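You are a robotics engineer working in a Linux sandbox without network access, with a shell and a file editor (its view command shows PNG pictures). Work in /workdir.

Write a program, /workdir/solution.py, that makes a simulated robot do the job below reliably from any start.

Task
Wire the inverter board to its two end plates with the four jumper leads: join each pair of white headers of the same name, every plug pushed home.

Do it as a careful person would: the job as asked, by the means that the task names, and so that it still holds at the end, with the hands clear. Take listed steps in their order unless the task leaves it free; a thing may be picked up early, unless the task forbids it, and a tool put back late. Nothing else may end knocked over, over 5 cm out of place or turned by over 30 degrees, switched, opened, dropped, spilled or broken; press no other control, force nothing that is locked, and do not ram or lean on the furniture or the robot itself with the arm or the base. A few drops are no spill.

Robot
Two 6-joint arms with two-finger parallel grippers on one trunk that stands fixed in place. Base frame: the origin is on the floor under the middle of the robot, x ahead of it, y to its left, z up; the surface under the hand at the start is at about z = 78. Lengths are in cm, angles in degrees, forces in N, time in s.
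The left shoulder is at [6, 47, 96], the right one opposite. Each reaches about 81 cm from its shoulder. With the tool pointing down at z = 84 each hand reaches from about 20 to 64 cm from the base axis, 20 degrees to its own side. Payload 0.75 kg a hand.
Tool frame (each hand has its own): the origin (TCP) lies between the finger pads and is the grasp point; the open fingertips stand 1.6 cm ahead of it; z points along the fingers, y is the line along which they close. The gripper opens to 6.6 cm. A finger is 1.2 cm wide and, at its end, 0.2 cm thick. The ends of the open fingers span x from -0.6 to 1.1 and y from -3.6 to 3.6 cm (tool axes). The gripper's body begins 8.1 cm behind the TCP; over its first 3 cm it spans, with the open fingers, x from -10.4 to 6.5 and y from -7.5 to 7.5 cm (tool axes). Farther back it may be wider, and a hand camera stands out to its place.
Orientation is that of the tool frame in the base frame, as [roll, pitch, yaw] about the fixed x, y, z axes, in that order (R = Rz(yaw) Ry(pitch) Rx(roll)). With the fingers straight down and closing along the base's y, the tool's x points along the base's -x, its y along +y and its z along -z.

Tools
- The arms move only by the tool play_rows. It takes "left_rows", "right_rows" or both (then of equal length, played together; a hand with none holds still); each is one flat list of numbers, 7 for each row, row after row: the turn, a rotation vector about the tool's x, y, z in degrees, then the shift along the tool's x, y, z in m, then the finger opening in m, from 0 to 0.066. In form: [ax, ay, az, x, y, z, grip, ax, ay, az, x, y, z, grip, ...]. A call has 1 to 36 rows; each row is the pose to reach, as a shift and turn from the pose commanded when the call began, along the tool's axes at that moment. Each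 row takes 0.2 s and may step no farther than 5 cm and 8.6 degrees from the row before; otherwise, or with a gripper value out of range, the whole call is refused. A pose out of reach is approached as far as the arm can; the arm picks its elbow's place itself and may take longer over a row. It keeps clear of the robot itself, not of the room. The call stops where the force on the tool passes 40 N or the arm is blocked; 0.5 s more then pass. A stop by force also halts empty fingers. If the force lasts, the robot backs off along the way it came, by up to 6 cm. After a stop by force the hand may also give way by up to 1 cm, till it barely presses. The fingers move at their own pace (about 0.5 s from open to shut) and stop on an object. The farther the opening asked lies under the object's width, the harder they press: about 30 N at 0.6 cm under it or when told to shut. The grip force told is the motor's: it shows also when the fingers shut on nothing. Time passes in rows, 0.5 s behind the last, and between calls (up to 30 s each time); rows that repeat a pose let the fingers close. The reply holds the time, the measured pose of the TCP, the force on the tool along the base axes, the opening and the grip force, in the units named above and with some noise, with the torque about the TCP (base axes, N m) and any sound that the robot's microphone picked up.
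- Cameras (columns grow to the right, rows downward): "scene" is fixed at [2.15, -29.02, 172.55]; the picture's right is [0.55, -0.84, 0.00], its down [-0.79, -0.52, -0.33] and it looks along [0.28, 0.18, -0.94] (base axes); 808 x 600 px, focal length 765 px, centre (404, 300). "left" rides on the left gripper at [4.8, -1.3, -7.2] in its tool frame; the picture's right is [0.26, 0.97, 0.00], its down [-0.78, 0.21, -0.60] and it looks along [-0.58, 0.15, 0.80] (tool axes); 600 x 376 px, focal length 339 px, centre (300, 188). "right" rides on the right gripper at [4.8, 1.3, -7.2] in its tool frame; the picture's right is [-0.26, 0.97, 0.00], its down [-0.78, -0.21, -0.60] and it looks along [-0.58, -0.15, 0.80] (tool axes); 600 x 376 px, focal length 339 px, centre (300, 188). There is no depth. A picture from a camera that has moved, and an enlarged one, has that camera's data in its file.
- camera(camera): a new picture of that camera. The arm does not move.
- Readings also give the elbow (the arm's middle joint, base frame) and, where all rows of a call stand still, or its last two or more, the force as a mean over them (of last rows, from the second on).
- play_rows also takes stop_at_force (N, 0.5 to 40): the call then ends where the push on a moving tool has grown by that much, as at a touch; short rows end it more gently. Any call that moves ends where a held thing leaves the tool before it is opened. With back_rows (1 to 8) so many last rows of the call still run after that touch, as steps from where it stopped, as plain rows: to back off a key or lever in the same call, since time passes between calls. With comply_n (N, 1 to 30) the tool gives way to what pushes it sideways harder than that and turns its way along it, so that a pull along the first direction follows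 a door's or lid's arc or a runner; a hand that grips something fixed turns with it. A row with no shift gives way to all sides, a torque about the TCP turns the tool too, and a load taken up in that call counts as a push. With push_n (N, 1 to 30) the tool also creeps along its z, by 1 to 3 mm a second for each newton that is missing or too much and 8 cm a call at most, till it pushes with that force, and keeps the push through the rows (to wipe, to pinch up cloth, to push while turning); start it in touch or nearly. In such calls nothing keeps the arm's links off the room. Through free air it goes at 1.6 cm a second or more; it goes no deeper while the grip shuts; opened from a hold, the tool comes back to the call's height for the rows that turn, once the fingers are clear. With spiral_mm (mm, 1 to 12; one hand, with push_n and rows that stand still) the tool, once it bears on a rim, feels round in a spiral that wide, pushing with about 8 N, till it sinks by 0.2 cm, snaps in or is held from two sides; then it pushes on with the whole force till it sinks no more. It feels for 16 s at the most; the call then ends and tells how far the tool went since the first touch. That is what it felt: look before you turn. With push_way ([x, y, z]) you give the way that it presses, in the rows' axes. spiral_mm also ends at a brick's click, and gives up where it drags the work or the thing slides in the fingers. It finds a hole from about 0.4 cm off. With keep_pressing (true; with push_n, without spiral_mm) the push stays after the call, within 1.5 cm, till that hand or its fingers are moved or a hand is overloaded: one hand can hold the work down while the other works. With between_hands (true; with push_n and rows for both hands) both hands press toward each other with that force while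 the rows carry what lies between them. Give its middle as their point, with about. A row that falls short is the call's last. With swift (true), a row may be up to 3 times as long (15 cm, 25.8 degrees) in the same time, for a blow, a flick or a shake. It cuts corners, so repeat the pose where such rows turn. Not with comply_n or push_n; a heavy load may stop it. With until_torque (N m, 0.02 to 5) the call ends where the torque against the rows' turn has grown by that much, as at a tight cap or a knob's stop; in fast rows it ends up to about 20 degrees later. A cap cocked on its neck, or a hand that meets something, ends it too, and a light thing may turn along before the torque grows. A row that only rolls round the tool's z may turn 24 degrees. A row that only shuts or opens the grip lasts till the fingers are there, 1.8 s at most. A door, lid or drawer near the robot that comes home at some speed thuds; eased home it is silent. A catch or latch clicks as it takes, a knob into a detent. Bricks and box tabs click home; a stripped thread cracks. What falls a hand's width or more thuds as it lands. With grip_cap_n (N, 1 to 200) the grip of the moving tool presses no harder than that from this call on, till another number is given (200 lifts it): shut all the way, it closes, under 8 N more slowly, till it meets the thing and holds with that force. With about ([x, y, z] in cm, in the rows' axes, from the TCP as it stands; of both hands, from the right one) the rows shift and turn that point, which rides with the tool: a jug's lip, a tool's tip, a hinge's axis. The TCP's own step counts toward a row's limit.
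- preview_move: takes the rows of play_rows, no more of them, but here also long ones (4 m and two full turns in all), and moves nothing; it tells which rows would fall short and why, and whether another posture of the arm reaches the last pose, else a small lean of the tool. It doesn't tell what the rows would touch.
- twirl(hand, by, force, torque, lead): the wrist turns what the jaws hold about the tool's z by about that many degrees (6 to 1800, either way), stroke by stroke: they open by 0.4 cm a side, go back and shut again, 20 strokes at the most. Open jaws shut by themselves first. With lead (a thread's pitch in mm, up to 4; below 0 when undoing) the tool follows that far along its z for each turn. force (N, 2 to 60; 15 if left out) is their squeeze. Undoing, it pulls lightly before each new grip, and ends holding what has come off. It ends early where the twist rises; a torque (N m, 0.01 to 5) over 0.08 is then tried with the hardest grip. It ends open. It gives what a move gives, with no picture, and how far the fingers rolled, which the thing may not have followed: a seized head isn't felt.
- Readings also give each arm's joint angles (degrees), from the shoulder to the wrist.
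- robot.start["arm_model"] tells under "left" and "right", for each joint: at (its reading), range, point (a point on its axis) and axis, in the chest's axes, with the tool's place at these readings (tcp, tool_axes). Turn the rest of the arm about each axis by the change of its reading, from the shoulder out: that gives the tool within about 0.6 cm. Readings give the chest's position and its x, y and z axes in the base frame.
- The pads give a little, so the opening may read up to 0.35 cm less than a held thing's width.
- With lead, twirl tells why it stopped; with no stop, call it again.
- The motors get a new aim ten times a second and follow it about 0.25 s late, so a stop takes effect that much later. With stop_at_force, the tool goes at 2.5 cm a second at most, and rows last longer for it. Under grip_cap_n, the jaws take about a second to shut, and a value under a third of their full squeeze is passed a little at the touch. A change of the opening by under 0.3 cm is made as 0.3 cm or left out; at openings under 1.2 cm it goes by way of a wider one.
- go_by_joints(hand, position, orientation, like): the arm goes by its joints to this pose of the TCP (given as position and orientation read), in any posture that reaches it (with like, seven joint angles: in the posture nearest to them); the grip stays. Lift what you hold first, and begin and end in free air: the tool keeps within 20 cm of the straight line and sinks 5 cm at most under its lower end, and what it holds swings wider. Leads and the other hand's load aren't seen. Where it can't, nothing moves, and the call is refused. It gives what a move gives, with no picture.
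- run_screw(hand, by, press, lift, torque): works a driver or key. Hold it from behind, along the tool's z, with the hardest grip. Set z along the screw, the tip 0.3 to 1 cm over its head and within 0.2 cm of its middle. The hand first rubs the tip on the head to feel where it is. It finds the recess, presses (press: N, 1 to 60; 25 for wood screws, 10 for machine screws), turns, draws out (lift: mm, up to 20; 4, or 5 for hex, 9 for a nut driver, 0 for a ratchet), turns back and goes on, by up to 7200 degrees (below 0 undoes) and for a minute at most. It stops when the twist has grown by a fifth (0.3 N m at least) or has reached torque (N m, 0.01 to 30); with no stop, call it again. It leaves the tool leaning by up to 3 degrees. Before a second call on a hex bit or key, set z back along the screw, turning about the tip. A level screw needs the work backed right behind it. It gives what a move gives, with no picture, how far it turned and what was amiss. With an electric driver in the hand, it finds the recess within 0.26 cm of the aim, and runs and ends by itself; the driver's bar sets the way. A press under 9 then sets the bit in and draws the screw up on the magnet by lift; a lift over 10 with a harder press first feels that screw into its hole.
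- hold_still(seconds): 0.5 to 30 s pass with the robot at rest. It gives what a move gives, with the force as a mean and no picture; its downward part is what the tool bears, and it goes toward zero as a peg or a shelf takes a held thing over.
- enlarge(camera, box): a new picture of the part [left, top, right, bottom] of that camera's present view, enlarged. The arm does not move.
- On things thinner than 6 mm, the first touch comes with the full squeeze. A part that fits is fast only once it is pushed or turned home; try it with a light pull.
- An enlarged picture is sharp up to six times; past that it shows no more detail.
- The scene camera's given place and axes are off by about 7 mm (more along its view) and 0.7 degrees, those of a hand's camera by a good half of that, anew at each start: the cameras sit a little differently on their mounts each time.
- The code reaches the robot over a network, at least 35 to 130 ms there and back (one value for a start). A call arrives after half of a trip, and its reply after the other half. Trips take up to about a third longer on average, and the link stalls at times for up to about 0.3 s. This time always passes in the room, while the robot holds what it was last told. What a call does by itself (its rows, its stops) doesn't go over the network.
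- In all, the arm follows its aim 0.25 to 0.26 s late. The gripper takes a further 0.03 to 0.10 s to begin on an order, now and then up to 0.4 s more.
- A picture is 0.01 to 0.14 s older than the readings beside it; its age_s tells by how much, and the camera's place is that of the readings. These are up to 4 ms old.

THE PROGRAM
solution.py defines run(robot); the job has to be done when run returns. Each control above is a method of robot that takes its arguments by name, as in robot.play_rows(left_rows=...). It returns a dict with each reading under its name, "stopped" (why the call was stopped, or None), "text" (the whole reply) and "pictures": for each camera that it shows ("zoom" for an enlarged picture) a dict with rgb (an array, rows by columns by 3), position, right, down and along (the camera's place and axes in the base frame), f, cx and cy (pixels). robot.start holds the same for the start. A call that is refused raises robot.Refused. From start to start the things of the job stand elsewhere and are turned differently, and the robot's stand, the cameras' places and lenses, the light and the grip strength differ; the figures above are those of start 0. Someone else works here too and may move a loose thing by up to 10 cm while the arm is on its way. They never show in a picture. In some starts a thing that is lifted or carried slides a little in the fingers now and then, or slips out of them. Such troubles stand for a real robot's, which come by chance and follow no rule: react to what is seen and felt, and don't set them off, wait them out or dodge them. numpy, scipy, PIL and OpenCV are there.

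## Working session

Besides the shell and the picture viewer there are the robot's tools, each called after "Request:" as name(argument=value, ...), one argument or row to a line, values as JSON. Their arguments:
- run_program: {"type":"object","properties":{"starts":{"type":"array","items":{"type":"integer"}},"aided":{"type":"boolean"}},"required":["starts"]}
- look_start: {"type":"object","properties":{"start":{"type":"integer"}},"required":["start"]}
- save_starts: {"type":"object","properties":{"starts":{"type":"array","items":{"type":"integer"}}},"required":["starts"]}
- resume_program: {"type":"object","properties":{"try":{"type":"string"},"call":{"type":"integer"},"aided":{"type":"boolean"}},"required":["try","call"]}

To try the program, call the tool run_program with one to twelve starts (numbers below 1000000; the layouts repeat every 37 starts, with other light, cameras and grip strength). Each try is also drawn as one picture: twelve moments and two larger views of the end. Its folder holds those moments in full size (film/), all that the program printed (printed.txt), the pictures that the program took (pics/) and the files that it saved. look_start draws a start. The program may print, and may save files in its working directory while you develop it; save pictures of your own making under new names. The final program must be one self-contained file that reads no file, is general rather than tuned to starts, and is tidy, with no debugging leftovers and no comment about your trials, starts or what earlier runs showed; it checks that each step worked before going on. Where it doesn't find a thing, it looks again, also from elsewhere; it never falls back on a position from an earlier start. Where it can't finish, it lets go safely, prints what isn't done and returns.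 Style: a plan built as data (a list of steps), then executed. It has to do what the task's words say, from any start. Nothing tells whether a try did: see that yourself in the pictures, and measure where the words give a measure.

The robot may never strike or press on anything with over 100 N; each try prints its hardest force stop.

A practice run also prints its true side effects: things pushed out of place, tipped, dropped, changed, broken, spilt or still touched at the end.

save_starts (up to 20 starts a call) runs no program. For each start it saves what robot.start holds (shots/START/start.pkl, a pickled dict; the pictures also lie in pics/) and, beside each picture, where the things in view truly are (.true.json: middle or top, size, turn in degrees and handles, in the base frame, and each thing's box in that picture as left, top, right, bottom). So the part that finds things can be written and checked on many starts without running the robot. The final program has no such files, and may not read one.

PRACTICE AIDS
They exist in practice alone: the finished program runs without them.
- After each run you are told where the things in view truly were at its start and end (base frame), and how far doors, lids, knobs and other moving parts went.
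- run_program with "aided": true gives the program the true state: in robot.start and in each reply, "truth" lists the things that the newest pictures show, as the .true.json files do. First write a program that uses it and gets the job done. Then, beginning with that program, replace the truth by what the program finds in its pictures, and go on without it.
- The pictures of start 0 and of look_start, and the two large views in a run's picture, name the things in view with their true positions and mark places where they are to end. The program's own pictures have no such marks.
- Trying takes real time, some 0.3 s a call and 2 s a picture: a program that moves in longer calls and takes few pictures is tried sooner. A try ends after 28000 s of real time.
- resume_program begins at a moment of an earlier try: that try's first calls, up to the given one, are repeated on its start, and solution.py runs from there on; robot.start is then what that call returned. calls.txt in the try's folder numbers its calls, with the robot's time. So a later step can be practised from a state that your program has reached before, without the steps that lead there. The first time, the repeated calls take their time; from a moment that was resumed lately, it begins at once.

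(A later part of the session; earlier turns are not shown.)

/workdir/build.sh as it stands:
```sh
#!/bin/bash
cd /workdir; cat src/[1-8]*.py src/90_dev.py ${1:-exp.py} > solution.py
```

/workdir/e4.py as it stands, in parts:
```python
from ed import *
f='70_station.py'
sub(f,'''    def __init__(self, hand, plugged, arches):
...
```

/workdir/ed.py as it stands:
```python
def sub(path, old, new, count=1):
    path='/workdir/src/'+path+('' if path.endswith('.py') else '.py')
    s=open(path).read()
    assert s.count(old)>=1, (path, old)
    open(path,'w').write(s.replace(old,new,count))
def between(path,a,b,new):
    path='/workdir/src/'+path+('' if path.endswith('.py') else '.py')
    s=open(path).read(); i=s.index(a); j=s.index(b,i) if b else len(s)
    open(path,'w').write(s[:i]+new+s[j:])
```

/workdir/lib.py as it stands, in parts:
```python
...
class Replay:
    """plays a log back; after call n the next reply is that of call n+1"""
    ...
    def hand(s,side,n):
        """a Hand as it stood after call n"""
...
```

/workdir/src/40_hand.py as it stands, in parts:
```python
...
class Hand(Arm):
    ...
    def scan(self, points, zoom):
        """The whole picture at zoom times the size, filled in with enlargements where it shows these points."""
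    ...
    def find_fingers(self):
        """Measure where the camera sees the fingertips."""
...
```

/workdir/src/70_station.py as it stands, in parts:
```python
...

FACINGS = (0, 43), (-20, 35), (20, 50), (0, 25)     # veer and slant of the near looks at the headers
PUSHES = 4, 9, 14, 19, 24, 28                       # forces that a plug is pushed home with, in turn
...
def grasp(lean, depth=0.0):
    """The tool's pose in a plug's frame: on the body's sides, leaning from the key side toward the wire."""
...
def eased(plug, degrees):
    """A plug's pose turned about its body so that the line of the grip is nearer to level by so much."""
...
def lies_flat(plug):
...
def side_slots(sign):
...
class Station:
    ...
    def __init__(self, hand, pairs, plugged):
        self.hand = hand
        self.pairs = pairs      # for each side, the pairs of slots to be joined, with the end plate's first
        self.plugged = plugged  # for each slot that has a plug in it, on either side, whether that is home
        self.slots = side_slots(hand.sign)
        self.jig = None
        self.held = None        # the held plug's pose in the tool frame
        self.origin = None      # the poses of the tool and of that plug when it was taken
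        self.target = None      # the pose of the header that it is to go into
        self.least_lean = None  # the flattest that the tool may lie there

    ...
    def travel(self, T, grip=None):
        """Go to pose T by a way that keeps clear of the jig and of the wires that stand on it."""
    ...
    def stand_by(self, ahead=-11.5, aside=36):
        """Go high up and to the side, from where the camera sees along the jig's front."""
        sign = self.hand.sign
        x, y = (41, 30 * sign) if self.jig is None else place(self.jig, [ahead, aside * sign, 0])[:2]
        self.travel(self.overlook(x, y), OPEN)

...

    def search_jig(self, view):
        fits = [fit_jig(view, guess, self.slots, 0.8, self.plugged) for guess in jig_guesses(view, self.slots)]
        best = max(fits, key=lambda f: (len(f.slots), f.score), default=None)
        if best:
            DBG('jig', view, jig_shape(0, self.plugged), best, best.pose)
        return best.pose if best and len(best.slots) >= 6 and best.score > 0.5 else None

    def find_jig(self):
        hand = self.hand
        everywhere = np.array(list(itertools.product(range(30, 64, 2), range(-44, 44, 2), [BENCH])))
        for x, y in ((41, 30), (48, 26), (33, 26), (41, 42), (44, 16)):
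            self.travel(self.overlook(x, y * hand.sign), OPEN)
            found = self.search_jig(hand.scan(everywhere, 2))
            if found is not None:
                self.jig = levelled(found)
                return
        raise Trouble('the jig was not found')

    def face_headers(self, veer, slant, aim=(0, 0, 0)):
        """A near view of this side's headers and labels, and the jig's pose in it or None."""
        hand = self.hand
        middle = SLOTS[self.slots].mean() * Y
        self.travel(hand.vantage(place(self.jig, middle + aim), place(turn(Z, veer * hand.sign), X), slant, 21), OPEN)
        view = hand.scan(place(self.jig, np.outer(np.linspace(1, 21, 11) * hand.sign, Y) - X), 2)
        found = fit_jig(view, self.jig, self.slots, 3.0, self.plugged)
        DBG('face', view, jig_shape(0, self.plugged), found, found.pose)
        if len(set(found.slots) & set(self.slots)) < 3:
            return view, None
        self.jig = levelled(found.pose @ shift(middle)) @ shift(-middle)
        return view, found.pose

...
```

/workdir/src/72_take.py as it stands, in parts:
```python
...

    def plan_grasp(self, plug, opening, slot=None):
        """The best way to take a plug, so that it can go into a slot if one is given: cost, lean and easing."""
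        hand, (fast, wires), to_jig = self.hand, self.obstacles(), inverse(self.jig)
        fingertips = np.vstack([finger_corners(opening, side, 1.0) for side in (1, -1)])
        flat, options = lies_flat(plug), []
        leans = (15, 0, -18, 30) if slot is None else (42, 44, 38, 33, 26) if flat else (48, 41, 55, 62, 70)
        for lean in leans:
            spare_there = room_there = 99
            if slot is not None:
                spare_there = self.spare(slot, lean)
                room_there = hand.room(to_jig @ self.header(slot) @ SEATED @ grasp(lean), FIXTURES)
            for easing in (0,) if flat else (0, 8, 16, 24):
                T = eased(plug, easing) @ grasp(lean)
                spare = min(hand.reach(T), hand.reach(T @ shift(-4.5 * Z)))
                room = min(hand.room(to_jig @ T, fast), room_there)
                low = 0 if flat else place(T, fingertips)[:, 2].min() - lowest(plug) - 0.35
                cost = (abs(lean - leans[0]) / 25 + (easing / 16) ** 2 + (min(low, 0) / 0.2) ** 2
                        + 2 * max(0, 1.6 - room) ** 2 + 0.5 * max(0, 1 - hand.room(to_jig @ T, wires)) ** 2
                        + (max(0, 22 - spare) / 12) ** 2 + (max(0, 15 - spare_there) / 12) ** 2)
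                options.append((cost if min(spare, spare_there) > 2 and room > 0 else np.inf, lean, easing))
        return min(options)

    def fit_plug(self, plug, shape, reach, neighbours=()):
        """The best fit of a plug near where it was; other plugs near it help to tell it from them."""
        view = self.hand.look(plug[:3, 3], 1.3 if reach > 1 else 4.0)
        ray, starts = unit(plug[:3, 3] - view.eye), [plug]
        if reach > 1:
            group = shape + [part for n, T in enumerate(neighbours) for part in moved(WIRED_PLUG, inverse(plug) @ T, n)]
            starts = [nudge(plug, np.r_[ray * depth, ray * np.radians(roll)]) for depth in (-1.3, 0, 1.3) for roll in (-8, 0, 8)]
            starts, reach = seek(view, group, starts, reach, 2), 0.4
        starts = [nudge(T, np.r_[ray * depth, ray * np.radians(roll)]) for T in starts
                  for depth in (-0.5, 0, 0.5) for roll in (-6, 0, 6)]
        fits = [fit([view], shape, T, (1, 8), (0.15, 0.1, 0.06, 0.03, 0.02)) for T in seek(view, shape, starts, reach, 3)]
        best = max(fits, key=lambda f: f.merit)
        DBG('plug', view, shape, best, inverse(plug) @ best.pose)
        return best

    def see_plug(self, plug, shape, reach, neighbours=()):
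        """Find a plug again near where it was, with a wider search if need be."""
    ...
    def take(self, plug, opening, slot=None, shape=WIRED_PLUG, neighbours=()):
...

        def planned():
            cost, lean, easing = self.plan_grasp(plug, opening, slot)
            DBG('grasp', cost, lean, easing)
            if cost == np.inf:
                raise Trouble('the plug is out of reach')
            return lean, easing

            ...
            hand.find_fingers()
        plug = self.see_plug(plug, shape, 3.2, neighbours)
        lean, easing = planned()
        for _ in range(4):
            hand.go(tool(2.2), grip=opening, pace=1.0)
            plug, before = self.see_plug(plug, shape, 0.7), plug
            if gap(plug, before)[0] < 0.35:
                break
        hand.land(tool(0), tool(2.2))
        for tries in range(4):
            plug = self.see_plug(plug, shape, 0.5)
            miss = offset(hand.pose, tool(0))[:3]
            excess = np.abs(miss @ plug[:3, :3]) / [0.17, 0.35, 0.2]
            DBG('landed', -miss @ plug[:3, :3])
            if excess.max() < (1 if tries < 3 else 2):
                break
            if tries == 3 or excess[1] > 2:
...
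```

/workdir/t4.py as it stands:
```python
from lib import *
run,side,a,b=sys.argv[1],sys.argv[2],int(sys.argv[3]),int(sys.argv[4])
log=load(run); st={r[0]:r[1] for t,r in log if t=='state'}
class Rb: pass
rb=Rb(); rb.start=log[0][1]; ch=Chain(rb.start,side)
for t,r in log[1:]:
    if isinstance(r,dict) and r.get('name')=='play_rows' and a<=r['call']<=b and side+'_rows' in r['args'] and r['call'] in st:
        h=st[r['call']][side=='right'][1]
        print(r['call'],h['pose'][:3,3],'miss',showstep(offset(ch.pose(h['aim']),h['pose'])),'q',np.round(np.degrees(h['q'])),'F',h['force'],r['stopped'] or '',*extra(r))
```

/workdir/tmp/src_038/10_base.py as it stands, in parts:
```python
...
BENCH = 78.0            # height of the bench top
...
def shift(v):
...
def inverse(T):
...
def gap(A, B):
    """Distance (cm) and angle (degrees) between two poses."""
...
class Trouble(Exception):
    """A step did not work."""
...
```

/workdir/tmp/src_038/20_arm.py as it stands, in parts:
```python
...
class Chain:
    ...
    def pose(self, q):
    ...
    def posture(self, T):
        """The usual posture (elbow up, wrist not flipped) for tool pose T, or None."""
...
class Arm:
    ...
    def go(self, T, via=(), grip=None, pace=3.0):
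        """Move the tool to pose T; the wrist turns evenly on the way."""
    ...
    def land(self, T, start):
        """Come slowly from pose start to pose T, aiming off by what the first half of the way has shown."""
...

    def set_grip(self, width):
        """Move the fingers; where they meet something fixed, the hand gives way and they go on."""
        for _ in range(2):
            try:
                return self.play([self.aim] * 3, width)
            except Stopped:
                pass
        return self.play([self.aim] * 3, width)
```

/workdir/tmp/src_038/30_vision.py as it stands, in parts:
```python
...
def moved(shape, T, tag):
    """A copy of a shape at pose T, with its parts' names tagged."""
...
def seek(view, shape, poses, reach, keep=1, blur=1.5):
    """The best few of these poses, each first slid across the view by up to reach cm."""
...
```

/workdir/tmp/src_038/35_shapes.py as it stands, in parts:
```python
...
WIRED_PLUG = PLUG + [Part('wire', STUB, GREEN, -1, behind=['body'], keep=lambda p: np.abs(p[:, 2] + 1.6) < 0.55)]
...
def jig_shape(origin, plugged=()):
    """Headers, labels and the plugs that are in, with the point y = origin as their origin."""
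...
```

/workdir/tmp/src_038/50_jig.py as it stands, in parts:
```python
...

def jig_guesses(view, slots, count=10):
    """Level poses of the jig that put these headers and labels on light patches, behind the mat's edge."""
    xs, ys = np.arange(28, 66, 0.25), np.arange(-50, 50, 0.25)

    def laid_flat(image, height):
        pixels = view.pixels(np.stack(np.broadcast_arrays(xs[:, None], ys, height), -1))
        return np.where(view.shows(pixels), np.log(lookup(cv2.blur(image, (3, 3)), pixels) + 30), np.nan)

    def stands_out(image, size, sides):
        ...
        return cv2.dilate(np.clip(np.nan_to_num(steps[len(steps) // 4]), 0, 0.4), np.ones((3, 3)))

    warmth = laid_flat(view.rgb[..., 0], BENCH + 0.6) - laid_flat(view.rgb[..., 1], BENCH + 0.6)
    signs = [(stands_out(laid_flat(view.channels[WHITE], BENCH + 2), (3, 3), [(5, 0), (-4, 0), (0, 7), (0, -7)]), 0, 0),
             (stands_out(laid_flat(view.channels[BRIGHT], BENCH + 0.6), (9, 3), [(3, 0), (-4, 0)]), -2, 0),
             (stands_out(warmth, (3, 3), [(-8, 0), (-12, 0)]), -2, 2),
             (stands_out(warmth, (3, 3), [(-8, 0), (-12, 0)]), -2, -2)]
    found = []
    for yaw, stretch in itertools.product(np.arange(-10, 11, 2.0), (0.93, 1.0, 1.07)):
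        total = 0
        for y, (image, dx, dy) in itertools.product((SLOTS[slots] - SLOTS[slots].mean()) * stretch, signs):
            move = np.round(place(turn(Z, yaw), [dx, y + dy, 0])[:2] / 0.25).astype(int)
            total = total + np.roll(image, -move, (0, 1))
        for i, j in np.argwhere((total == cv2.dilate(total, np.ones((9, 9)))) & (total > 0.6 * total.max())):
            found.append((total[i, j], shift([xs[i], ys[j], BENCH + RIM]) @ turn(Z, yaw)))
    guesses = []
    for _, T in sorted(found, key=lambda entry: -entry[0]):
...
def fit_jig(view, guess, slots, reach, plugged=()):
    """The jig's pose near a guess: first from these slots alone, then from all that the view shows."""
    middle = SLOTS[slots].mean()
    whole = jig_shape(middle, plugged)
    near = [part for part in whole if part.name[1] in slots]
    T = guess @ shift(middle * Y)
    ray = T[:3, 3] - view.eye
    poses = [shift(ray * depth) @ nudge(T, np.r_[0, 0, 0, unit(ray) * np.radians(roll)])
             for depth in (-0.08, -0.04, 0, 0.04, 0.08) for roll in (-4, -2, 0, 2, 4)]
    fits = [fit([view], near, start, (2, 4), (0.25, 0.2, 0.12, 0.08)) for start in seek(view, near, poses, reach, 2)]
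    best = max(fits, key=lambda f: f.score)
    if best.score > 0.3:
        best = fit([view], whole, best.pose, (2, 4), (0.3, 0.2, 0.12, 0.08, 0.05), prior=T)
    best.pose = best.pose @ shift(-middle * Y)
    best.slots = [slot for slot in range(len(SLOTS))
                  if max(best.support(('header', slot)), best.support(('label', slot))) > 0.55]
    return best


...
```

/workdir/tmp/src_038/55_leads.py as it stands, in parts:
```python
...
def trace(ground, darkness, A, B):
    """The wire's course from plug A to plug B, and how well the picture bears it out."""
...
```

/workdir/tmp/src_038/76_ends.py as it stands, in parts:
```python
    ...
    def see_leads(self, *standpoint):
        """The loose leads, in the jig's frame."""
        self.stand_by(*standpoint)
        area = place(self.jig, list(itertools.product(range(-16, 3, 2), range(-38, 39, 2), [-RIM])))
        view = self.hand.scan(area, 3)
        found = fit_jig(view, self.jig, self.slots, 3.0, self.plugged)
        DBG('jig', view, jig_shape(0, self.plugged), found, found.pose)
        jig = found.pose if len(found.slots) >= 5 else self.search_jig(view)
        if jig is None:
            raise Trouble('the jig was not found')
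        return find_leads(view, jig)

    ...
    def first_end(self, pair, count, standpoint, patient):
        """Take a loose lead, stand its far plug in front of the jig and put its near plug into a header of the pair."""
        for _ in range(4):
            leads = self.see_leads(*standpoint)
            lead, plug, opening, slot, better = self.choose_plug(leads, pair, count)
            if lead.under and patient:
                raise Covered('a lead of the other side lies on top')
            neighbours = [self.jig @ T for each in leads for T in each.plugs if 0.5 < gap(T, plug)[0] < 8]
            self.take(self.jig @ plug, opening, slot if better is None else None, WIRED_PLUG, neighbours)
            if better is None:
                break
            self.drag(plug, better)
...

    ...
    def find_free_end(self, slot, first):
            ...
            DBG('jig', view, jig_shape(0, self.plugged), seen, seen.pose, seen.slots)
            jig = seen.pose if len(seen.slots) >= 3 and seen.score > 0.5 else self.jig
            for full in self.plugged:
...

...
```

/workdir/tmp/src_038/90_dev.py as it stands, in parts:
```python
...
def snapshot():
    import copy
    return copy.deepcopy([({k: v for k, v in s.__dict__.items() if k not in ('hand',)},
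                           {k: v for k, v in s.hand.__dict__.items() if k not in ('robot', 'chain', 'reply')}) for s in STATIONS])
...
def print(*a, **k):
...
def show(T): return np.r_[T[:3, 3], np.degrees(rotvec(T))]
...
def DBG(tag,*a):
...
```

```bash
cd /workdir; python3 ends.py 042; head -14 runs/042_start11/trace.txt | cut -c1-90; grep -n "TROUBLE" -B4 runs/042_start24/trace.txt | grep -v "^--\|second_end" | cut -c1-170 | tail -16; python3 mont.py tmp/m2.jpg 2 0.55 $(ls runs/042_start11/dbg_*face.jpg | head -4)
```

```text
042_start11 seats>0.08 [0.11] n 17 tips 93 grips 9
    [23] TROUBLE the labels could not be read
042_start24 seats>0.08 [] n 18 tips 74 grips 12
    [95] TROUBLE the lead's free plug was not found before the jig
    [368] TROUBLE the plug is not where it was seen
    [503] TROUBLE the plug is not where it was seen
    [520] TROUBLE the plug is not where it was seen
[7] jig 0.61 [ 40.11 -15.21  82.79   0.8    3.74   2.21]
[11] face 0.38 [ 37.55 -14.    79.97  -2.16  -1.02   3.59]
[11] votes [-0.37 -1.  ]
[15] face 0.51 [ 37.19 -11.76  81.89  -3.9    2.9    3.09]
[15] votes [-0.37 -1.  ]
[19] face 0.45 [ 36.34 -12.49  80.53  -3.53   1.86   0.86]
[19] votes [-0.37 -1.  ]
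[23] face 0.31 [ 37.18 -12.49  81.84  -2.61   0.81   2.79]
[23] votes [-0.37 -1.  ]
survey ('left',): the labels could not be read
[23] TROUBLE the labels could not be read
[29] jig 0.68 [40.04 -9.27 83.88  0.04  0.79  2.43]
[33] face 0.45 [38.21 -7.83 79.56  1.25  0.75  6.78]
[33] votes [ 0.06 -1.29]
50-[93] ends [(array([38.56,  0.05, 79.23]), array([-0.8 , -0.32, -0.5 ]), array([-0.52,  0.79,  0.33]), 0.42)] [-0.29  7.78 -0.73]
51-[94] ends [(array([43.24, -3.09, 79.4 ]), array([-0.09, -0.48, -0.87]), array([-0.71, -0.58,  0.39]), 0.27)] [ 4.15  4.3  -0.48]
52-[95] ends [(array([ 37.43, -10.71,  79.57]), array([ 0.22,  0.01, -0.98]), array([-0.66,  0.73, -0.14]), 0.28)] [-2.2  -2.86 -0.32]
54:[95] TROUBLE the lead's free plug was not found before the jig
206-[365] grasp 1.98 41 16
207-[367] plug 0.08 [-0.5  -0.24 -0.29 -1.   -4.87  4.3 ]
208-[368] plug 0.26 [-2.51  1.1   2.14  1.55  1.    5.03]
210:[368] TROUBLE the plug is not where it was seen
286-[501] plug 0.10 [ 0.04 -0.64 -0.59  0.3  -0.19 -1.33]
287-[502] plug 0.45 [ 1.85 -1.58  0.18 -2.73  7.23  1.45]
288-[503] plug 0.37 [-0.04 -0.1   0.73  1.4   0.89 -2.13]
290:[503] TROUBLE the plug is not where it was seen
295-[515] grasp 1.67 55 16
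296-[519] plug 0.00 [-0.27 -0.5   0.19  0.    0.    0.  ]
297-[520] plug 0.09 [-0.46  0.28 -2.23  3.66  1.73 -2.45]
299:[520] TROUBLE the plug is not where it was seen
```

View /workdir/tmp/m2.jpg

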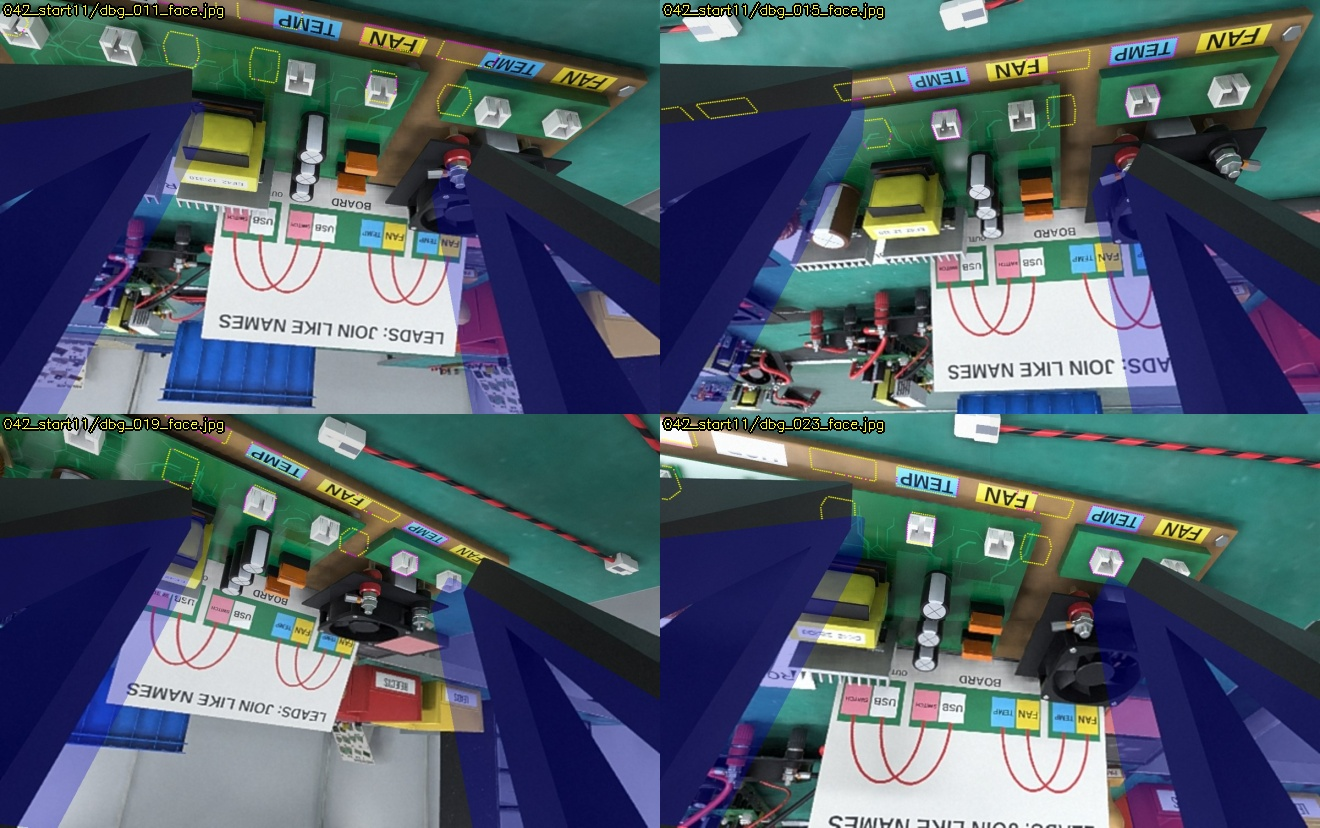

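```bash
cd /workdir && grep "\] jig\|\] face\|votes" runs/041_start11/trace.txt | head -12 | cut -c1-80; echo; grep "\] jig\|\] face\|votes" runs/042_start11/trace.txt | sed -n 10,40p | cut -c1-80;  python3 mont.py tmp/m2.jpg 1 0.9 runs/042_start11/dbg_007_jig.jpg; python3 mont.py tmp/m.jpg 3 0.7 $(ls runs/042_start24/dbg_3{5[0-9],6[0-8]}_{ends,plug}.jpg runs/042_start24/dbg_{49[0-9],50[0-3],51[0-9],520}_{ends,plug}.jpg 2>/dev/null)
```

```text
[7] jig 0.74 [ 39.98 -10.3   83.31  -2.03   3.03   2.55]
[11] face 0.98 [36.81 -8.28 81.32 -3.84  2.72  2.92]
[11] votes [0. 0.]
[15] face 0.78 [37.33 -7.82 82.04 -3.91  2.67  3.49]
[15] votes [ 0.51 -1.15]
[22] jig 0.88 [37.42 -8.35 81.05  1.22  2.79  1.21]
[26] face 0.99 [38.61 -9.42 79.52 -1.41  1.78 -0.63]
[26] votes [ 0.8  -0.25]
[34] jig 0.88 [38.96 -8.1  83.71 -3.94  1.11  2.98]
[47] jig 0.86 [38.12 -7.83 82.67 -3.56  1.89  2.94]

[29] jig 0.68 [40.04 -9.27 83.88  0.04  0.79  2.43]
[33] face 0.45 [38.21 -7.83 79.56  1.25  0.75  6.78]
[33] votes [ 0.06 -1.29]
[40] jig 0.89 [37.43 -8.36 81.04  1.21  2.72  1.21]
[44] face 0.94 [38.72 -9.49 79.49 -1.53  1.66 -0.71]
[44] votes [ 1.7 -0.5]
[52] jig 0.89 [38.72 -7.89 83.74 -3.83  1.15  3.11]
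[121] jig 0.94 [36.89 -7.01 80.72 -3.45  1.97  3.33] [0 1 2 3 4]
[186] jig 0.84 [38.97 -8.1  83.82 -3.91  0.98  3.  ]
[246] jig 0.98 [36.68 -7.05 80.43 -3.46  2.26  3.07] [0 1 2 3 4 5]
[323] jig 0.97 [37.24 -7.41 81.31  1.93  1.76  1.16]
[366] jig 0.89 [39.26 -9.67 79.71 -1.57 -0.5  -1.05] [1 2 3 4 5 6 7]
[409] jig 0.97 [37.21 -7.47 81.24  1.82  1.85  1.21]
[482] jig 0.95 [39.25 -9.69 79.74 -1.78 -0.03 -1.1 ] [3 4 5 6 7]
[531] face 0.94 [38.56 -9.36 79.52 -1.34  2.03 -0.55]
[540] face 0.95 [36.92 -8.03 81.25 -3.66  2.86  3.22]
```

View /workdir/tmp/m2.jpg

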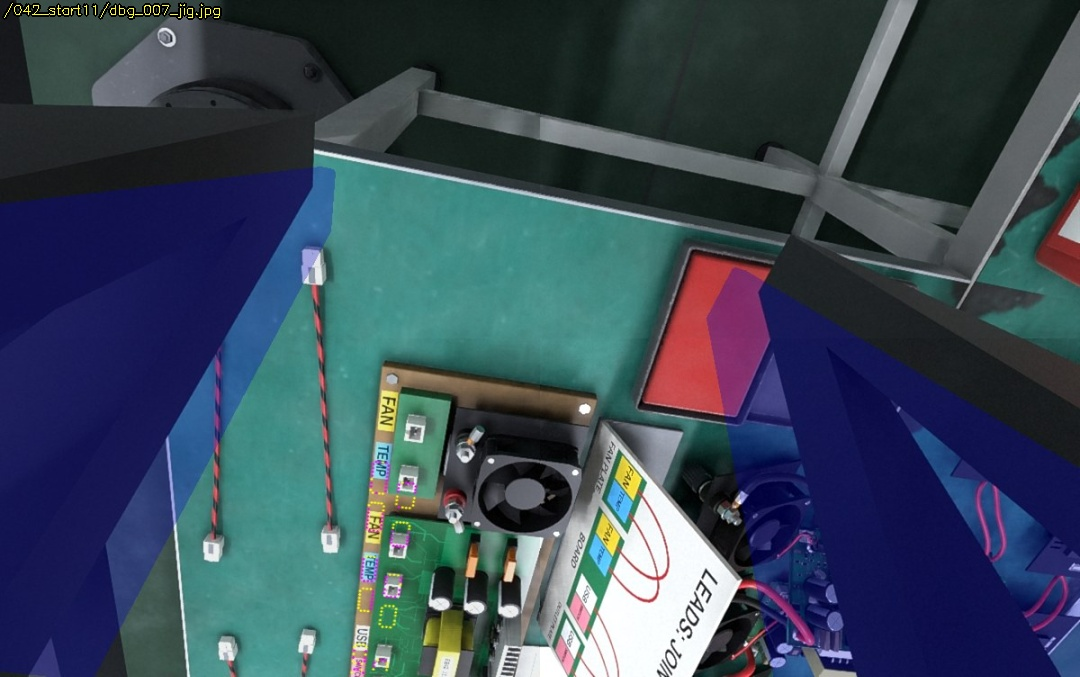

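View /workdir/tmp/m.jpg

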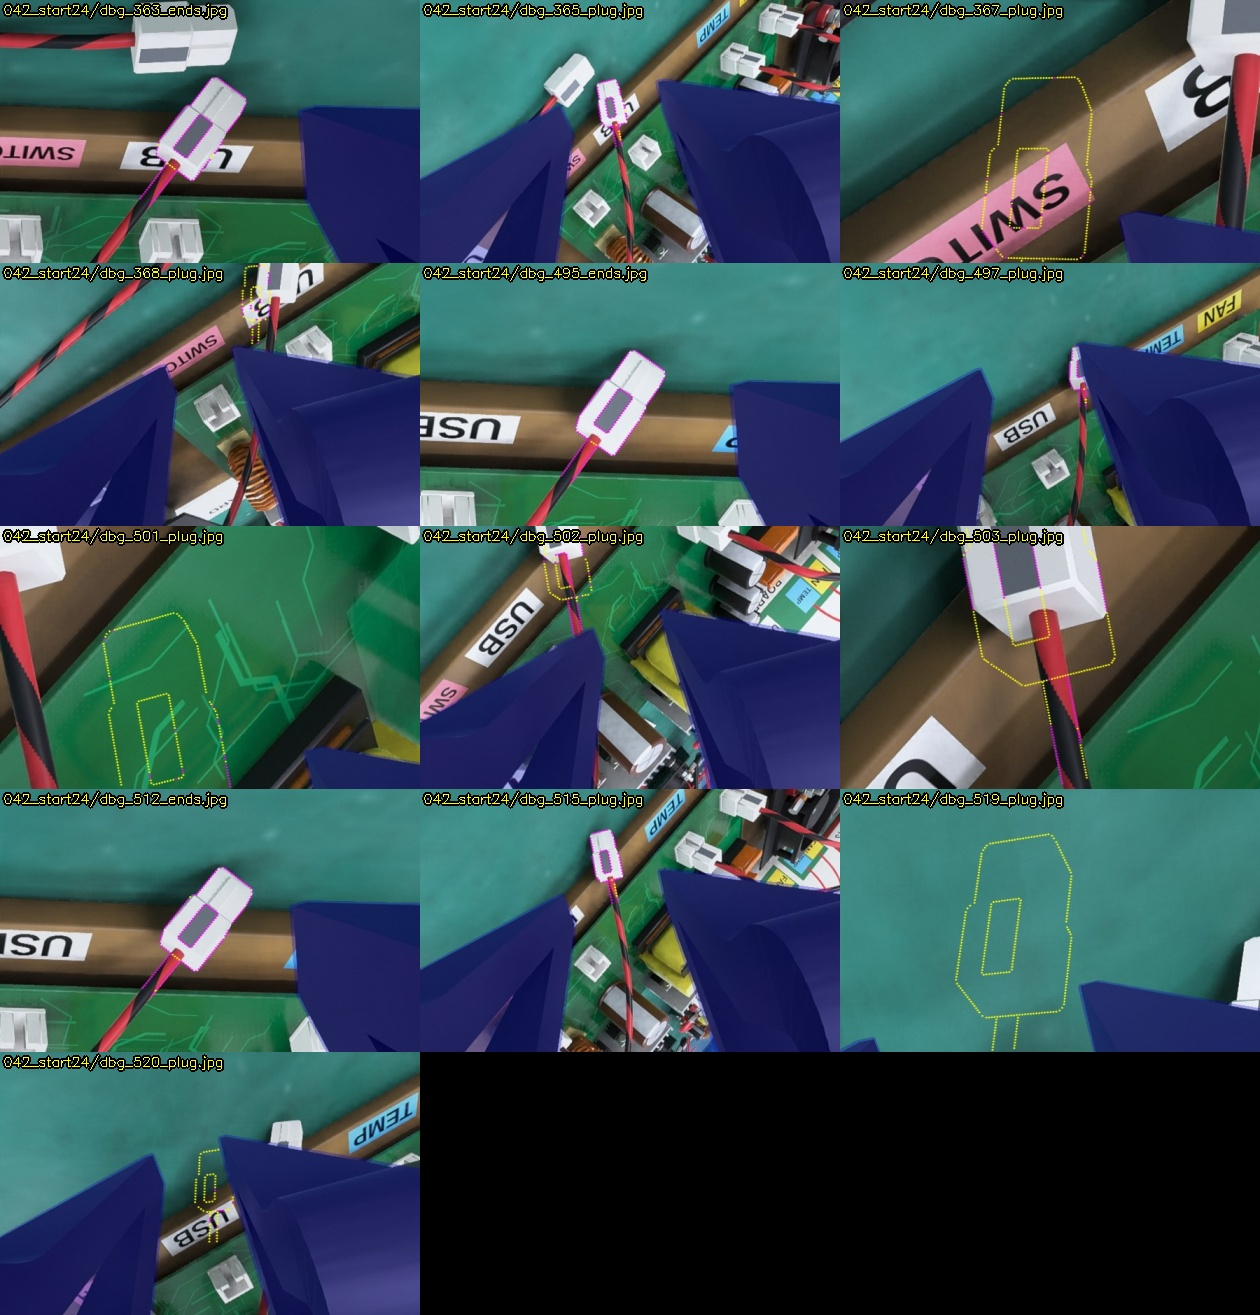

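```bash
cd /workdir && python3 t4.py 042_start24 right 363 367 | cut -c1-130; python3 t4.py 042_start24 right 495 501| cut -c1-130;  python3 t4.py 042_start24 right 512 519| cut -c1-130; grep "^\[\(36[3-5]\|49[5-7]\|51[2-5]\)\]" runs/042_start24/trace.txt | cut -c1-150; cat t_jig.py | head -30
```

```text
364 [ 31.77 -16.32  83.41] miss [-0.01 -0.27  0.1  -0.29 -0.18  0.22] q [ 46.  11. 138. 141.  13. -80.] F [-3.9 -6.8  3.8] 
366 [ 34.37 -15.54  82.17] miss [ 0.51  0.01  0.51  0.46 -0.43 -0.53] q [ 54.  17. 126. -58.  14. 121.] F [-0.2  1.5  3.5] 
496 [ 33.31 -12.17  84.27] miss [-0.11 -0.29  0.14 -0.66  0.07  0.27] q [ 46.  17. 117.  35.  25.  24.] F [-6.2 -6.3  3.6] 
498 [ 33.74 -11.31  84.47] miss [ 0.41 -0.07  0.39  0.12 -0.55 -0.66] q [ 55.  17. 116. -17.  22. -28.] F [3.2 1.6 4.2] 
499 [ 34.17 -11.12  83.92] miss [ 0.49  0.02  0.52  0.51 -0.49 -0.81] q [ 59.  18. 122. -76.  18. -93.] F [1.3 0.6 4.1] 
500 [ 34.99 -10.97  83.25] miss [ 0.39  0.09  0.44  0.03 -0.83  0.12] q [  55.   20.  126. -134.   14. -155.] F [-0.3 -1.4  3.9] 
513 [ 29.09 -11.79  92.97] miss [ 0.2   0.08  0.57  0.46 -0.39 -0.03] q [  68.    1.  135. -100.   26.  -24.] F [-0.6  1.4  3.1] 
514 [ 31.09 -12.32  83.23] miss [ 0.03 -0.26  0.21 -0.29 -0.35 -0.15] q [  57.   16.  135. -156.   16. -133.] F [-6.3 -6.5  2.7] 
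516 [ 31.74 -12.02  82.56] miss [ 0.19 -0.36  0.11 -0.46 -0.4   0.07] q [ 62.  18. 127. -91.  18. -63.] F [-3.6 -7.7  3.4] 
517 [ 32.93 -11.11  82.32] miss [ 0.01 -0.27  0.12 -0.54 -0.46  0.42] q [ 57.  20. 117. -27.  19.   9.] F [-4.5 -7.3  2.4] 
518 [ 33.83 -11.42  81.35] miss [ 0.03 -0.25  0.11 -0.48 -0.45  0.42] q [ 50.  22. 115.  11.  20.  51.] F [-6.9 -6.   2. ] 
[363] ends [(array([ 33.38, -11.41,  78.89]), array([-0.38,  0.65, -0.65]), array([-0.92, -0.2 ,  0.34]), 0.92)] [-3.25 -4.02 -1.55]
[363] grasp 0.65 48 0
[365] plug 0.84 [-0.89 -1.21 -0.8   1.43 -1.89  1.5 ]
[365] grasp 1.98 41 16
[495] ends [(array([33.31, -7.79, 78.89]), array([-0.37,  0.62, -0.69]), array([-0.92, -0.17,  0.35]), 0.94)] [-3.28 -0.44 -1.52]
[495] grasp 0.97 62 8
[497] plug 0.81 [-1.4   1.23 -0.9  -1.8  -3.69  1.26]
[497] grasp 0.81 41 0
[512] ends [(array([33.24, -7.51, 78.87]), array([-0.37,  0.67, -0.65]), array([-0.93, -0.19,  0.33]), 0.93)] [-3.38 -0.1  -1.56]
[512] grasp 1.1 41 0
[515] plug 0.87 [ 0.1  -1.02  0.33  0.95  0.36  1.32]
[515] grasp 1.67 55 16
from lib import *
def mkview(r,key='z'):
    v=View(r['pictures'][key])
    for side in (1,-1): v.hide(place(r['tool'],finger_corners(r['width'],side,6.0)))
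    return v
if __name__=='__main__':
  ims=[]
  for run in sys.argv[1:]:
    log=load(run); t=tagged(log,'truth')[0]
    for tag in ('Jl','Jr','Al','Ar','Bl','Br'):
        v=mkview(tagged(log,tag)[0]); slots=[0,1,2,3] if tag[1]=='l' else [4,5,6,7]
        t0=time.time(); G=jig_guesses(v,slots); t1=time.time()
        F=[fit_jig(v,g,slots,0.8) for g in G]; b=max(F,key=lambda f:(len(f.slots),f.score))
        print(run,tag,[(len(f.slots),round(float(f.score),2)) for f in F],show(b.pose)-[t['hx'],t['cy'],80.4,0,0,0],round(t1-t0,1),round(time.time()-t1,1))
        if tag[0]=='A': ims.append(cv2.resize(draw(v,[(jig_shape(0),b.pose)]),(800,500),interpolation=cv2.INTER_AREA))
  montage(ims,'tmp/m1.png',2,1)
```

```bash
cd /workdir && cat > tmp/e.py <<'EOF'
from ed import *
sub('72_take','''    def plan_grasp(self, plug, opening, slot=None):
        """The best way to take a plug, so that it can go into a slot if one is given: cost, lean and easing."""''',
'''    def plan_grasp(self, plug, opening, slot=None, begun=None):
        """The best way to take a plug, so that it can go into a slot if one is given: cost, lean and easing.

        The lean and easing that the hand has begun with are given up only for much better ones.
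        """''')
sub('72_take',"+ (max(0, 22 - spare) / 12) ** 2 + (max(0, 15 - spare_there) / 12) ** 2)","+ (max(0, 22 - spare) / 12) ** 2 + (max(0, 15 - spare_there) / 12) ** 2\n                        - 0.8 * ((lean, easing) == begun))")
sub('72_take','''other plugs near it help to tell it from them."""''','''neighbours (in its frame) help to tell it from them."""''')
sub('72_take',"moved(WIRED_PLUG, inverse(plug) @ T, n)","moved(WIRED_PLUG, T, n)")
sub('76_ends',"neighbours = [self.jig @ T for each","neighbours = [inverse(plug) @ T for each")
between('72_take','        def planned():','        hand.land(','''        def planned(begun=None):
            cost, *way = self.plan_grasp(plug, opening, slot, begun)
            DBG('grasp', cost, *way)
            if cost == np.inf:
                raise Trouble('the plug is out of reach')
            return way

        def tool(back, aside=0.0):
            depth = 0.33 - 0.5 * abs(np.sin(np.radians(lean))) if lies_flat(plug) else 0.12
            return eased(plug, easing) @ grasp(lean, depth) @ inverse(hand.fingers) @ shift([aside, 0, -back])

        lean, easing = planned()
        self.travel(tool(4.5, 1.2), 3.0)
        if np.allclose(hand.fingers, np.eye(4)):
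            hand.find_fingers()
        for _ in range(3):
            plug = self.see_plug(plug, shape, 3.2, neighbours)
            lean, easing = planned((lean, easing))
            if hand.swing(tool(2.2)) < 30:
                break
            hand.go(tool(4.0, 0.8), pace=1.0)
        for _ in range(4):
            hand.go(tool(2.2), grip=opening, pace=1.0)
            plug, before = self.see_plug(plug, shape, 0.7), plug
            if gap(plug, before)[0] < 0.35:
                break
''')
sub('20_arm','''    def set_grip(self, width):''','''    def swing(self, T):
        """The most degrees that a joint has to turn to bring the tool to pose T."""
        q = self.chain.posture(T)
        return np.inf if q is None else np.degrees(np.abs(q - self.q).max())

    def set_grip(self, width):''')
sub('50_jig',"(0.93, 1.0, 1.07)):","(0.86, 0.93, 1.0, 1.07, 1.14)):")
sub('50_jig',"for depth in (-0.08, -0.04, 0, 0.04, 0.08) for roll","for depth in np.linspace(-0.16, 0.16, 9) for roll")
EOF
PYTHONPATH=. python3 tmp/e.py; cat > t16.py <<'EOF'
# offline: the overview search for the jig, at the given calls
from lib import *
import lib,re
lib.DBG=lambda *a:None
for run in sys.argv[1:]:
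  for d in sorted(glob.glob(f'/workdir/runs/{run}*')):
    name=d.split('/')[-1]; R=Replay(name); out=[]
    tr=[l for l in open(d+'/trace.txt') if l.startswith('[')]
    for l,nx in zip(tr,tr[1:]):
        if '] jig' in l and '] face' in nx:
            n=int(l[1:l.index(']')]); c=n
            while R.calls[c-1]['name']!='camera': c-=1
            side=R.calls[c-1]['args']['camera']; h=R.hand(side,c-1)
            everywhere = np.array(list(itertools.product(range(30, 64, 2), range(-44, 44, 2), [BENCH])))
            v=h.scan(everywhere,2); slots=side_slots(h.sign); t0=time.time()
            F=sorted([fit_jig(v,g,slots,0.8) for g in jig_guesses(v,slots)],key=lambda f:-f.score)
            b=F[0]; wrong=[f for f in F if gap(f.pose,b.pose)[0]>3]
            out.append(f'{side[0]} {l.split()[2]}->{b.score:.2f}/{len(b.slots)} y{b.pose[1,3]:.0f} z{b.pose[2,3]:.0f} w{wrong[0].score if wrong else 0:.2f}/{len(wrong[0].slots) if wrong else 0} {time.time()-t0:.0f}s')
    print(name,' | '.join(out))
EOF
python3 t16.py 042 041 038
```

```text
042_start11 l 0.61->0.98/6 y-9 z85 w0.70/4 2s | l 0.68->0.98/6 y-9 z85 w0.68/3 2s | r 0.89->0.91/8 y-8 z81 w0.73/4 2s
042_start24 l 0.98->0.98/8 y-8 z80 w0.95/4 2s | r 0.90->0.93/8 y-7 z82 w0.90/4 2s
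041_start10 l 0.98->0.98/7 y-9 z82 w0.76/4 2s | r 0.87->0.88/8 y-8 z81 w0.72/4 2s
041_start11 l 0.74->0.98/6 y-9 z85 w0.70/4 2s | r 0.88->0.91/8 y-8 z81 w0.72/4 2s
041_start13 l 0.80->0.96/4 y-23 z79 w0.85/8 2s | r 0.88->0.97/4 y20 z83 w0.89/8 2s
041_start14 l 0.80->0.80/8 y3 z80 w0.67/4 2s | r 0.84->0.96/4 y23 z81 w0.87/8 2s
041_start20 l 0.85->0.85/8 y3 z81 w0.75/4 2s | r 0.88->0.90/8 y0 z78 w0.77/5 2s
041_start23 l 0.84->0.85/8 y9 z80 w0.53/4 2s | r 0.82->0.85/7 y9 z82 w0.65/4 2s
041_start24 l 0.98->0.98/8 y-8 z80 w0.95/4 1s | l 0.98->0.98/8 y-8 z80 w0.96/4 2s | r 0.90->0.93/8 y-7 z82 w0.86/4 2s
041_start25 l 0.60->0.96/4 y-22 z85 w0.93/8 2s | r 0.88->0.91/7 y4 z83 w0.75/5 2s
041_start26 l 0.98->0.98/8 y-8 z80 w0.96/4 2s | r 0.87->0.88/8 y-8 z80 w0.69/4 2s
041_start9 l 0.98->0.98/8 y-4 z82 w0.96/4 2s | r 0.95->0.97/4 y20 z83 w0.96/8 2s
038_start12 l 0.91->0.91/8 y3 z79 w0.73/4 2s | r 0.92->0.94/4 y24 z80 w0.93/8 2s
038_start15 l 0.94->0.96/8 y2 z80 w0.82/4 2s | r 0.94->0.95/8 y0 z80 w0.84/4 2s
038_start16 l 0.83->0.89/4 y-19 z80 w0.85/8 2s | r 0.86->0.96/4 y24 z82 w0.87/8 2s
038_start17 l 0.97->0.96/8 y-12 z79 w0.94/4 2s | r 0.83->0.60/6 y-5 z79 w0.59/4 2s
038_start19 l 0.86->0.86/8 y7 z80 w0.66/4 2s | r 0.86->0.88/7 y8 z82 w0.67/3 2s
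038_start21 l 0.91->0.94/4 y-24 z80 w0.93/8 2s | r 0.88->0.91/8 y-3 z80 w0.78/4 2s
038_start22 l 0.93->0.96/4 y-26 z82 w0.96/8 2s | r 0.88->0.97/4 y19 z83 w0.89/8 2s
038_start7 l 0.92->0.94/8 y7 z79 w0.70/4 2s | r 0.98->0.98/7 y7 z82 w0.82/5 2s
```

```bash
cd /workdir && cat > tmp/e.py <<'EOF'
from ed import *
sub('50_jig',"def jig_guesses(view, slots, count=10):","def jig_guesses(view, slots, count=20):")
sub('50_jig',"seek(view, near, poses, reach, 2)]","seek(view, near, poses, reach, 4)]")
between('70_station','    def search_jig(','    def find_jig(','''    def search_jig(self, view):
        """The jig's pose, wherever it is in the view, or None. More than one side of it has to show."""
        fits = [fit_jig(view, guess, self.slots, 0.8, self.plugged) for guess in jig_guesses(view, self.slots)]
        best = max((f for f in fits if f.score > 0.7 and len(f.slots) >= 6), key=lambda f: f.score, default=None)
        if best:
            DBG('jig', view, jig_shape(0, self.plugged), best, best.pose)
        return best and best.pose

''')
sub('70_station',"if len(set(found.slots) & set(self.slots)) < 3:","if found.score < 0.65 or len(set(found.slots) & set(self.slots)) < 3:")
sub('76_ends',"jig = found.pose if len(found.slots) >= 5 else","jig = found.pose if len(found.slots) >= 5 and found.score > 0.7 else")
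sub('76_ends',"len(seen.slots) >= 3 and seen.score > 0.5","len(seen.slots) >= 3 and seen.score > 0.6")
EOF
PYTHONPATH=. python3 tmp/e.py; sed -i 's/for g in jig_guesses(v,slots)\],key=lambda f:-f.score)/for g in jig_guesses(v,slots)],key=lambda f:-f.score*(len(f.slots)>=6))/; s/wrong=\[f for f in F if/wrong=[f for f in F if len(f.slots)>=5 and/' t16.py; python3 t16.py 042_start11 041_start1 041_start25 038 037 | cut -c1-120; grep -h "\] face" runs/03[678]*/trace.txt runs/04[12]*/trace.txt | awk '{print $3}' | sort -n | head -24 | tr '\n' ' '; echo; grep -h "\] jig" runs/03[678]*/trace.txt runs/04[12]*/trace.txt | awk '{print $3}' | sort -n | head -30 | tr '\n' ' '
```

```text
042_start11 l 0.61->0.98/6 y-9 z85 w0.00/0 4s | l 0.68->0.98/6 y-9 z85 w0.00/0 4s | r 0.89->0.91/8 y-8 z81 w0.68/6 4s
041_start10 l 0.98->0.98/7 y-9 z82 w0.63/6 3s | r 0.87->0.88/8 y-8 z81 w0.67/6 4s
041_start11 l 0.74->0.98/6 y-9 z85 w0.00/0 4s | r 0.88->0.91/8 y-8 z81 w0.68/6 4s
041_start13 l 0.80->0.85/8 y-2 z80 w0.70/6 4s | r 0.88->0.89/8 y-2 z82 w0.61/6 5s
041_start14 l 0.80->0.80/8 y3 z80 w0.51/7 4s | r 0.84->0.87/8 y2 z81 w0.52/5 4s
041_start25 l 0.60->0.93/8 y0 z83 w0.76/6 4s | r 0.88->0.91/7 y4 z83 w0.75/5 4s
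038_start12 l 0.91->0.91/8 y3 z79 w0.40/6 4s | r 0.92->0.93/8 y2 z80 w0.50/6 4s
038_start15 l 0.94->0.96/8 y2 z80 w0.69/6 4s | r 0.94->0.95/8 y0 z80 w0.52/7 4s
038_start16 l 0.83->0.85/8 y2 z80 w0.53/5 4s | r 0.86->0.87/8 y3 z81 w0.64/8 4s
038_start17 l 0.97->0.96/8 y-12 z79 w0.76/6 4s | r 0.83->0.85/8 y-15 z79 w0.60/6 5s
038_start19 l 0.86->0.86/8 y7 z80 w0.52/7 4s | r 0.86->0.88/7 y8 z82 w0.47/6 4s
038_start21 l 0.91->0.93/8 y-3 z80 w0.74/5 4s | r 0.88->0.90/8 y-3 z80 w0.58/6 4s
038_start22 l 0.93->0.96/8 y-5 z81 w0.76/6 4s | r 0.88->0.89/8 y-2 z82 w0.77/6 4s
038_start7 l 0.92->0.94/8 y7 z79 w0.70/7 4s | r 0.98->0.98/7 y7 z82 w0.65/6 4s
037_start18 l 0.81->0.82/8 y8 z81 w0.47/5 4s | r 0.84->0.86/8 y6 z79 w0.57/6 4s
037_start2 l 0.97->0.98/8 y2 z81 w0.69/5 4s | r 0.92->0.95/8 y4 z82 w0.68/5 4s
037_start27 l 0.94->0.96/8 y1 z82 w0.71/6 4s | r 0.97->0.98/8 y1 z80 w0.66/6 4s
037_start3 l 0.98->0.98/8 y-4 z81 w0.72/6 4s | r 0.91->0.93/8 y-2 z81 w0.70/6 4s
037_start4 l 0.53->0.55/6 y-14 z81 w0.50/5 3s | r 0.78->0.79/8 y-14 z80 w0.49/6 4s
037_start6 l 0.62->0.93/7 y-9 z84 w0.62/5 4s | r 0.89->0.90/8 y-9 z79 w0.40/5 4s
037_start7 l 0.93->0.94/8 y7 z79 w0.72/7 4s | r 0.98->0.98/8 y8 z82 w0.81/6 4s
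037_start8 l 0.78->0.78/8 y-3 z79 w0.54/7 4s | r 0.79->0.79/8 y-2 z82 w0.57/6 4s
0.31 0.38 0.45 0.45 0.51 0.70 0.71 0.78 0.80 0.83 0.83 0.86 0.87 0.88 0.88 0.88 0.90 0.90 0.91 0.91 0.91 0.92 0.92 0.92 
0.20 0.21 0.25 0.26 0.28 0.30 0.30 0.32 0.32 0.36 0.37 0.37 0.38 0.40 0.43 0.45 0.46 0.47 0.48 0.49 0.51 0.51 0.51 0.52 0.53 0.56 0.60 0.61 0.62 0.63 
```

```bash
cd /workdir && cat > tmp/e.py <<'EOF'
from ed import *
sub('70_station',"FACINGS = ","LOOKOUTS = (41, 30), (48, 26), (33, 26), (41, 42), (44, 16)     # for the search for the jig, to a hand's own side\nFACINGS = ")
sub('70_station',"        self.jig = None\n","        self.lookouts = itertools.cycle(LOOKOUTS)\n        self.jig = None\n")
sub('70_station',"for x, y in ((41, 30), (48, 26), (33, 26), (41, 42), (44, 16)):","for x, y in itertools.islice(self.lookouts, len(LOOKOUTS)):")
sub('70_station',"x, y = (41, 30 * sign) if self.jig is None","x, y = np.multiply(LOOKOUTS[0], (1, sign)) if self.jig is None")
sub('90_dev',"if k not in ('hand',)}","if k not in ('hand', 'lookouts')}")
EOF
PYTHONPATH=. python3 tmp/e.py; ./build.sh; rm -rf tmp/src_043; cp -r src tmp/src_043
```

```text
(no output)
```

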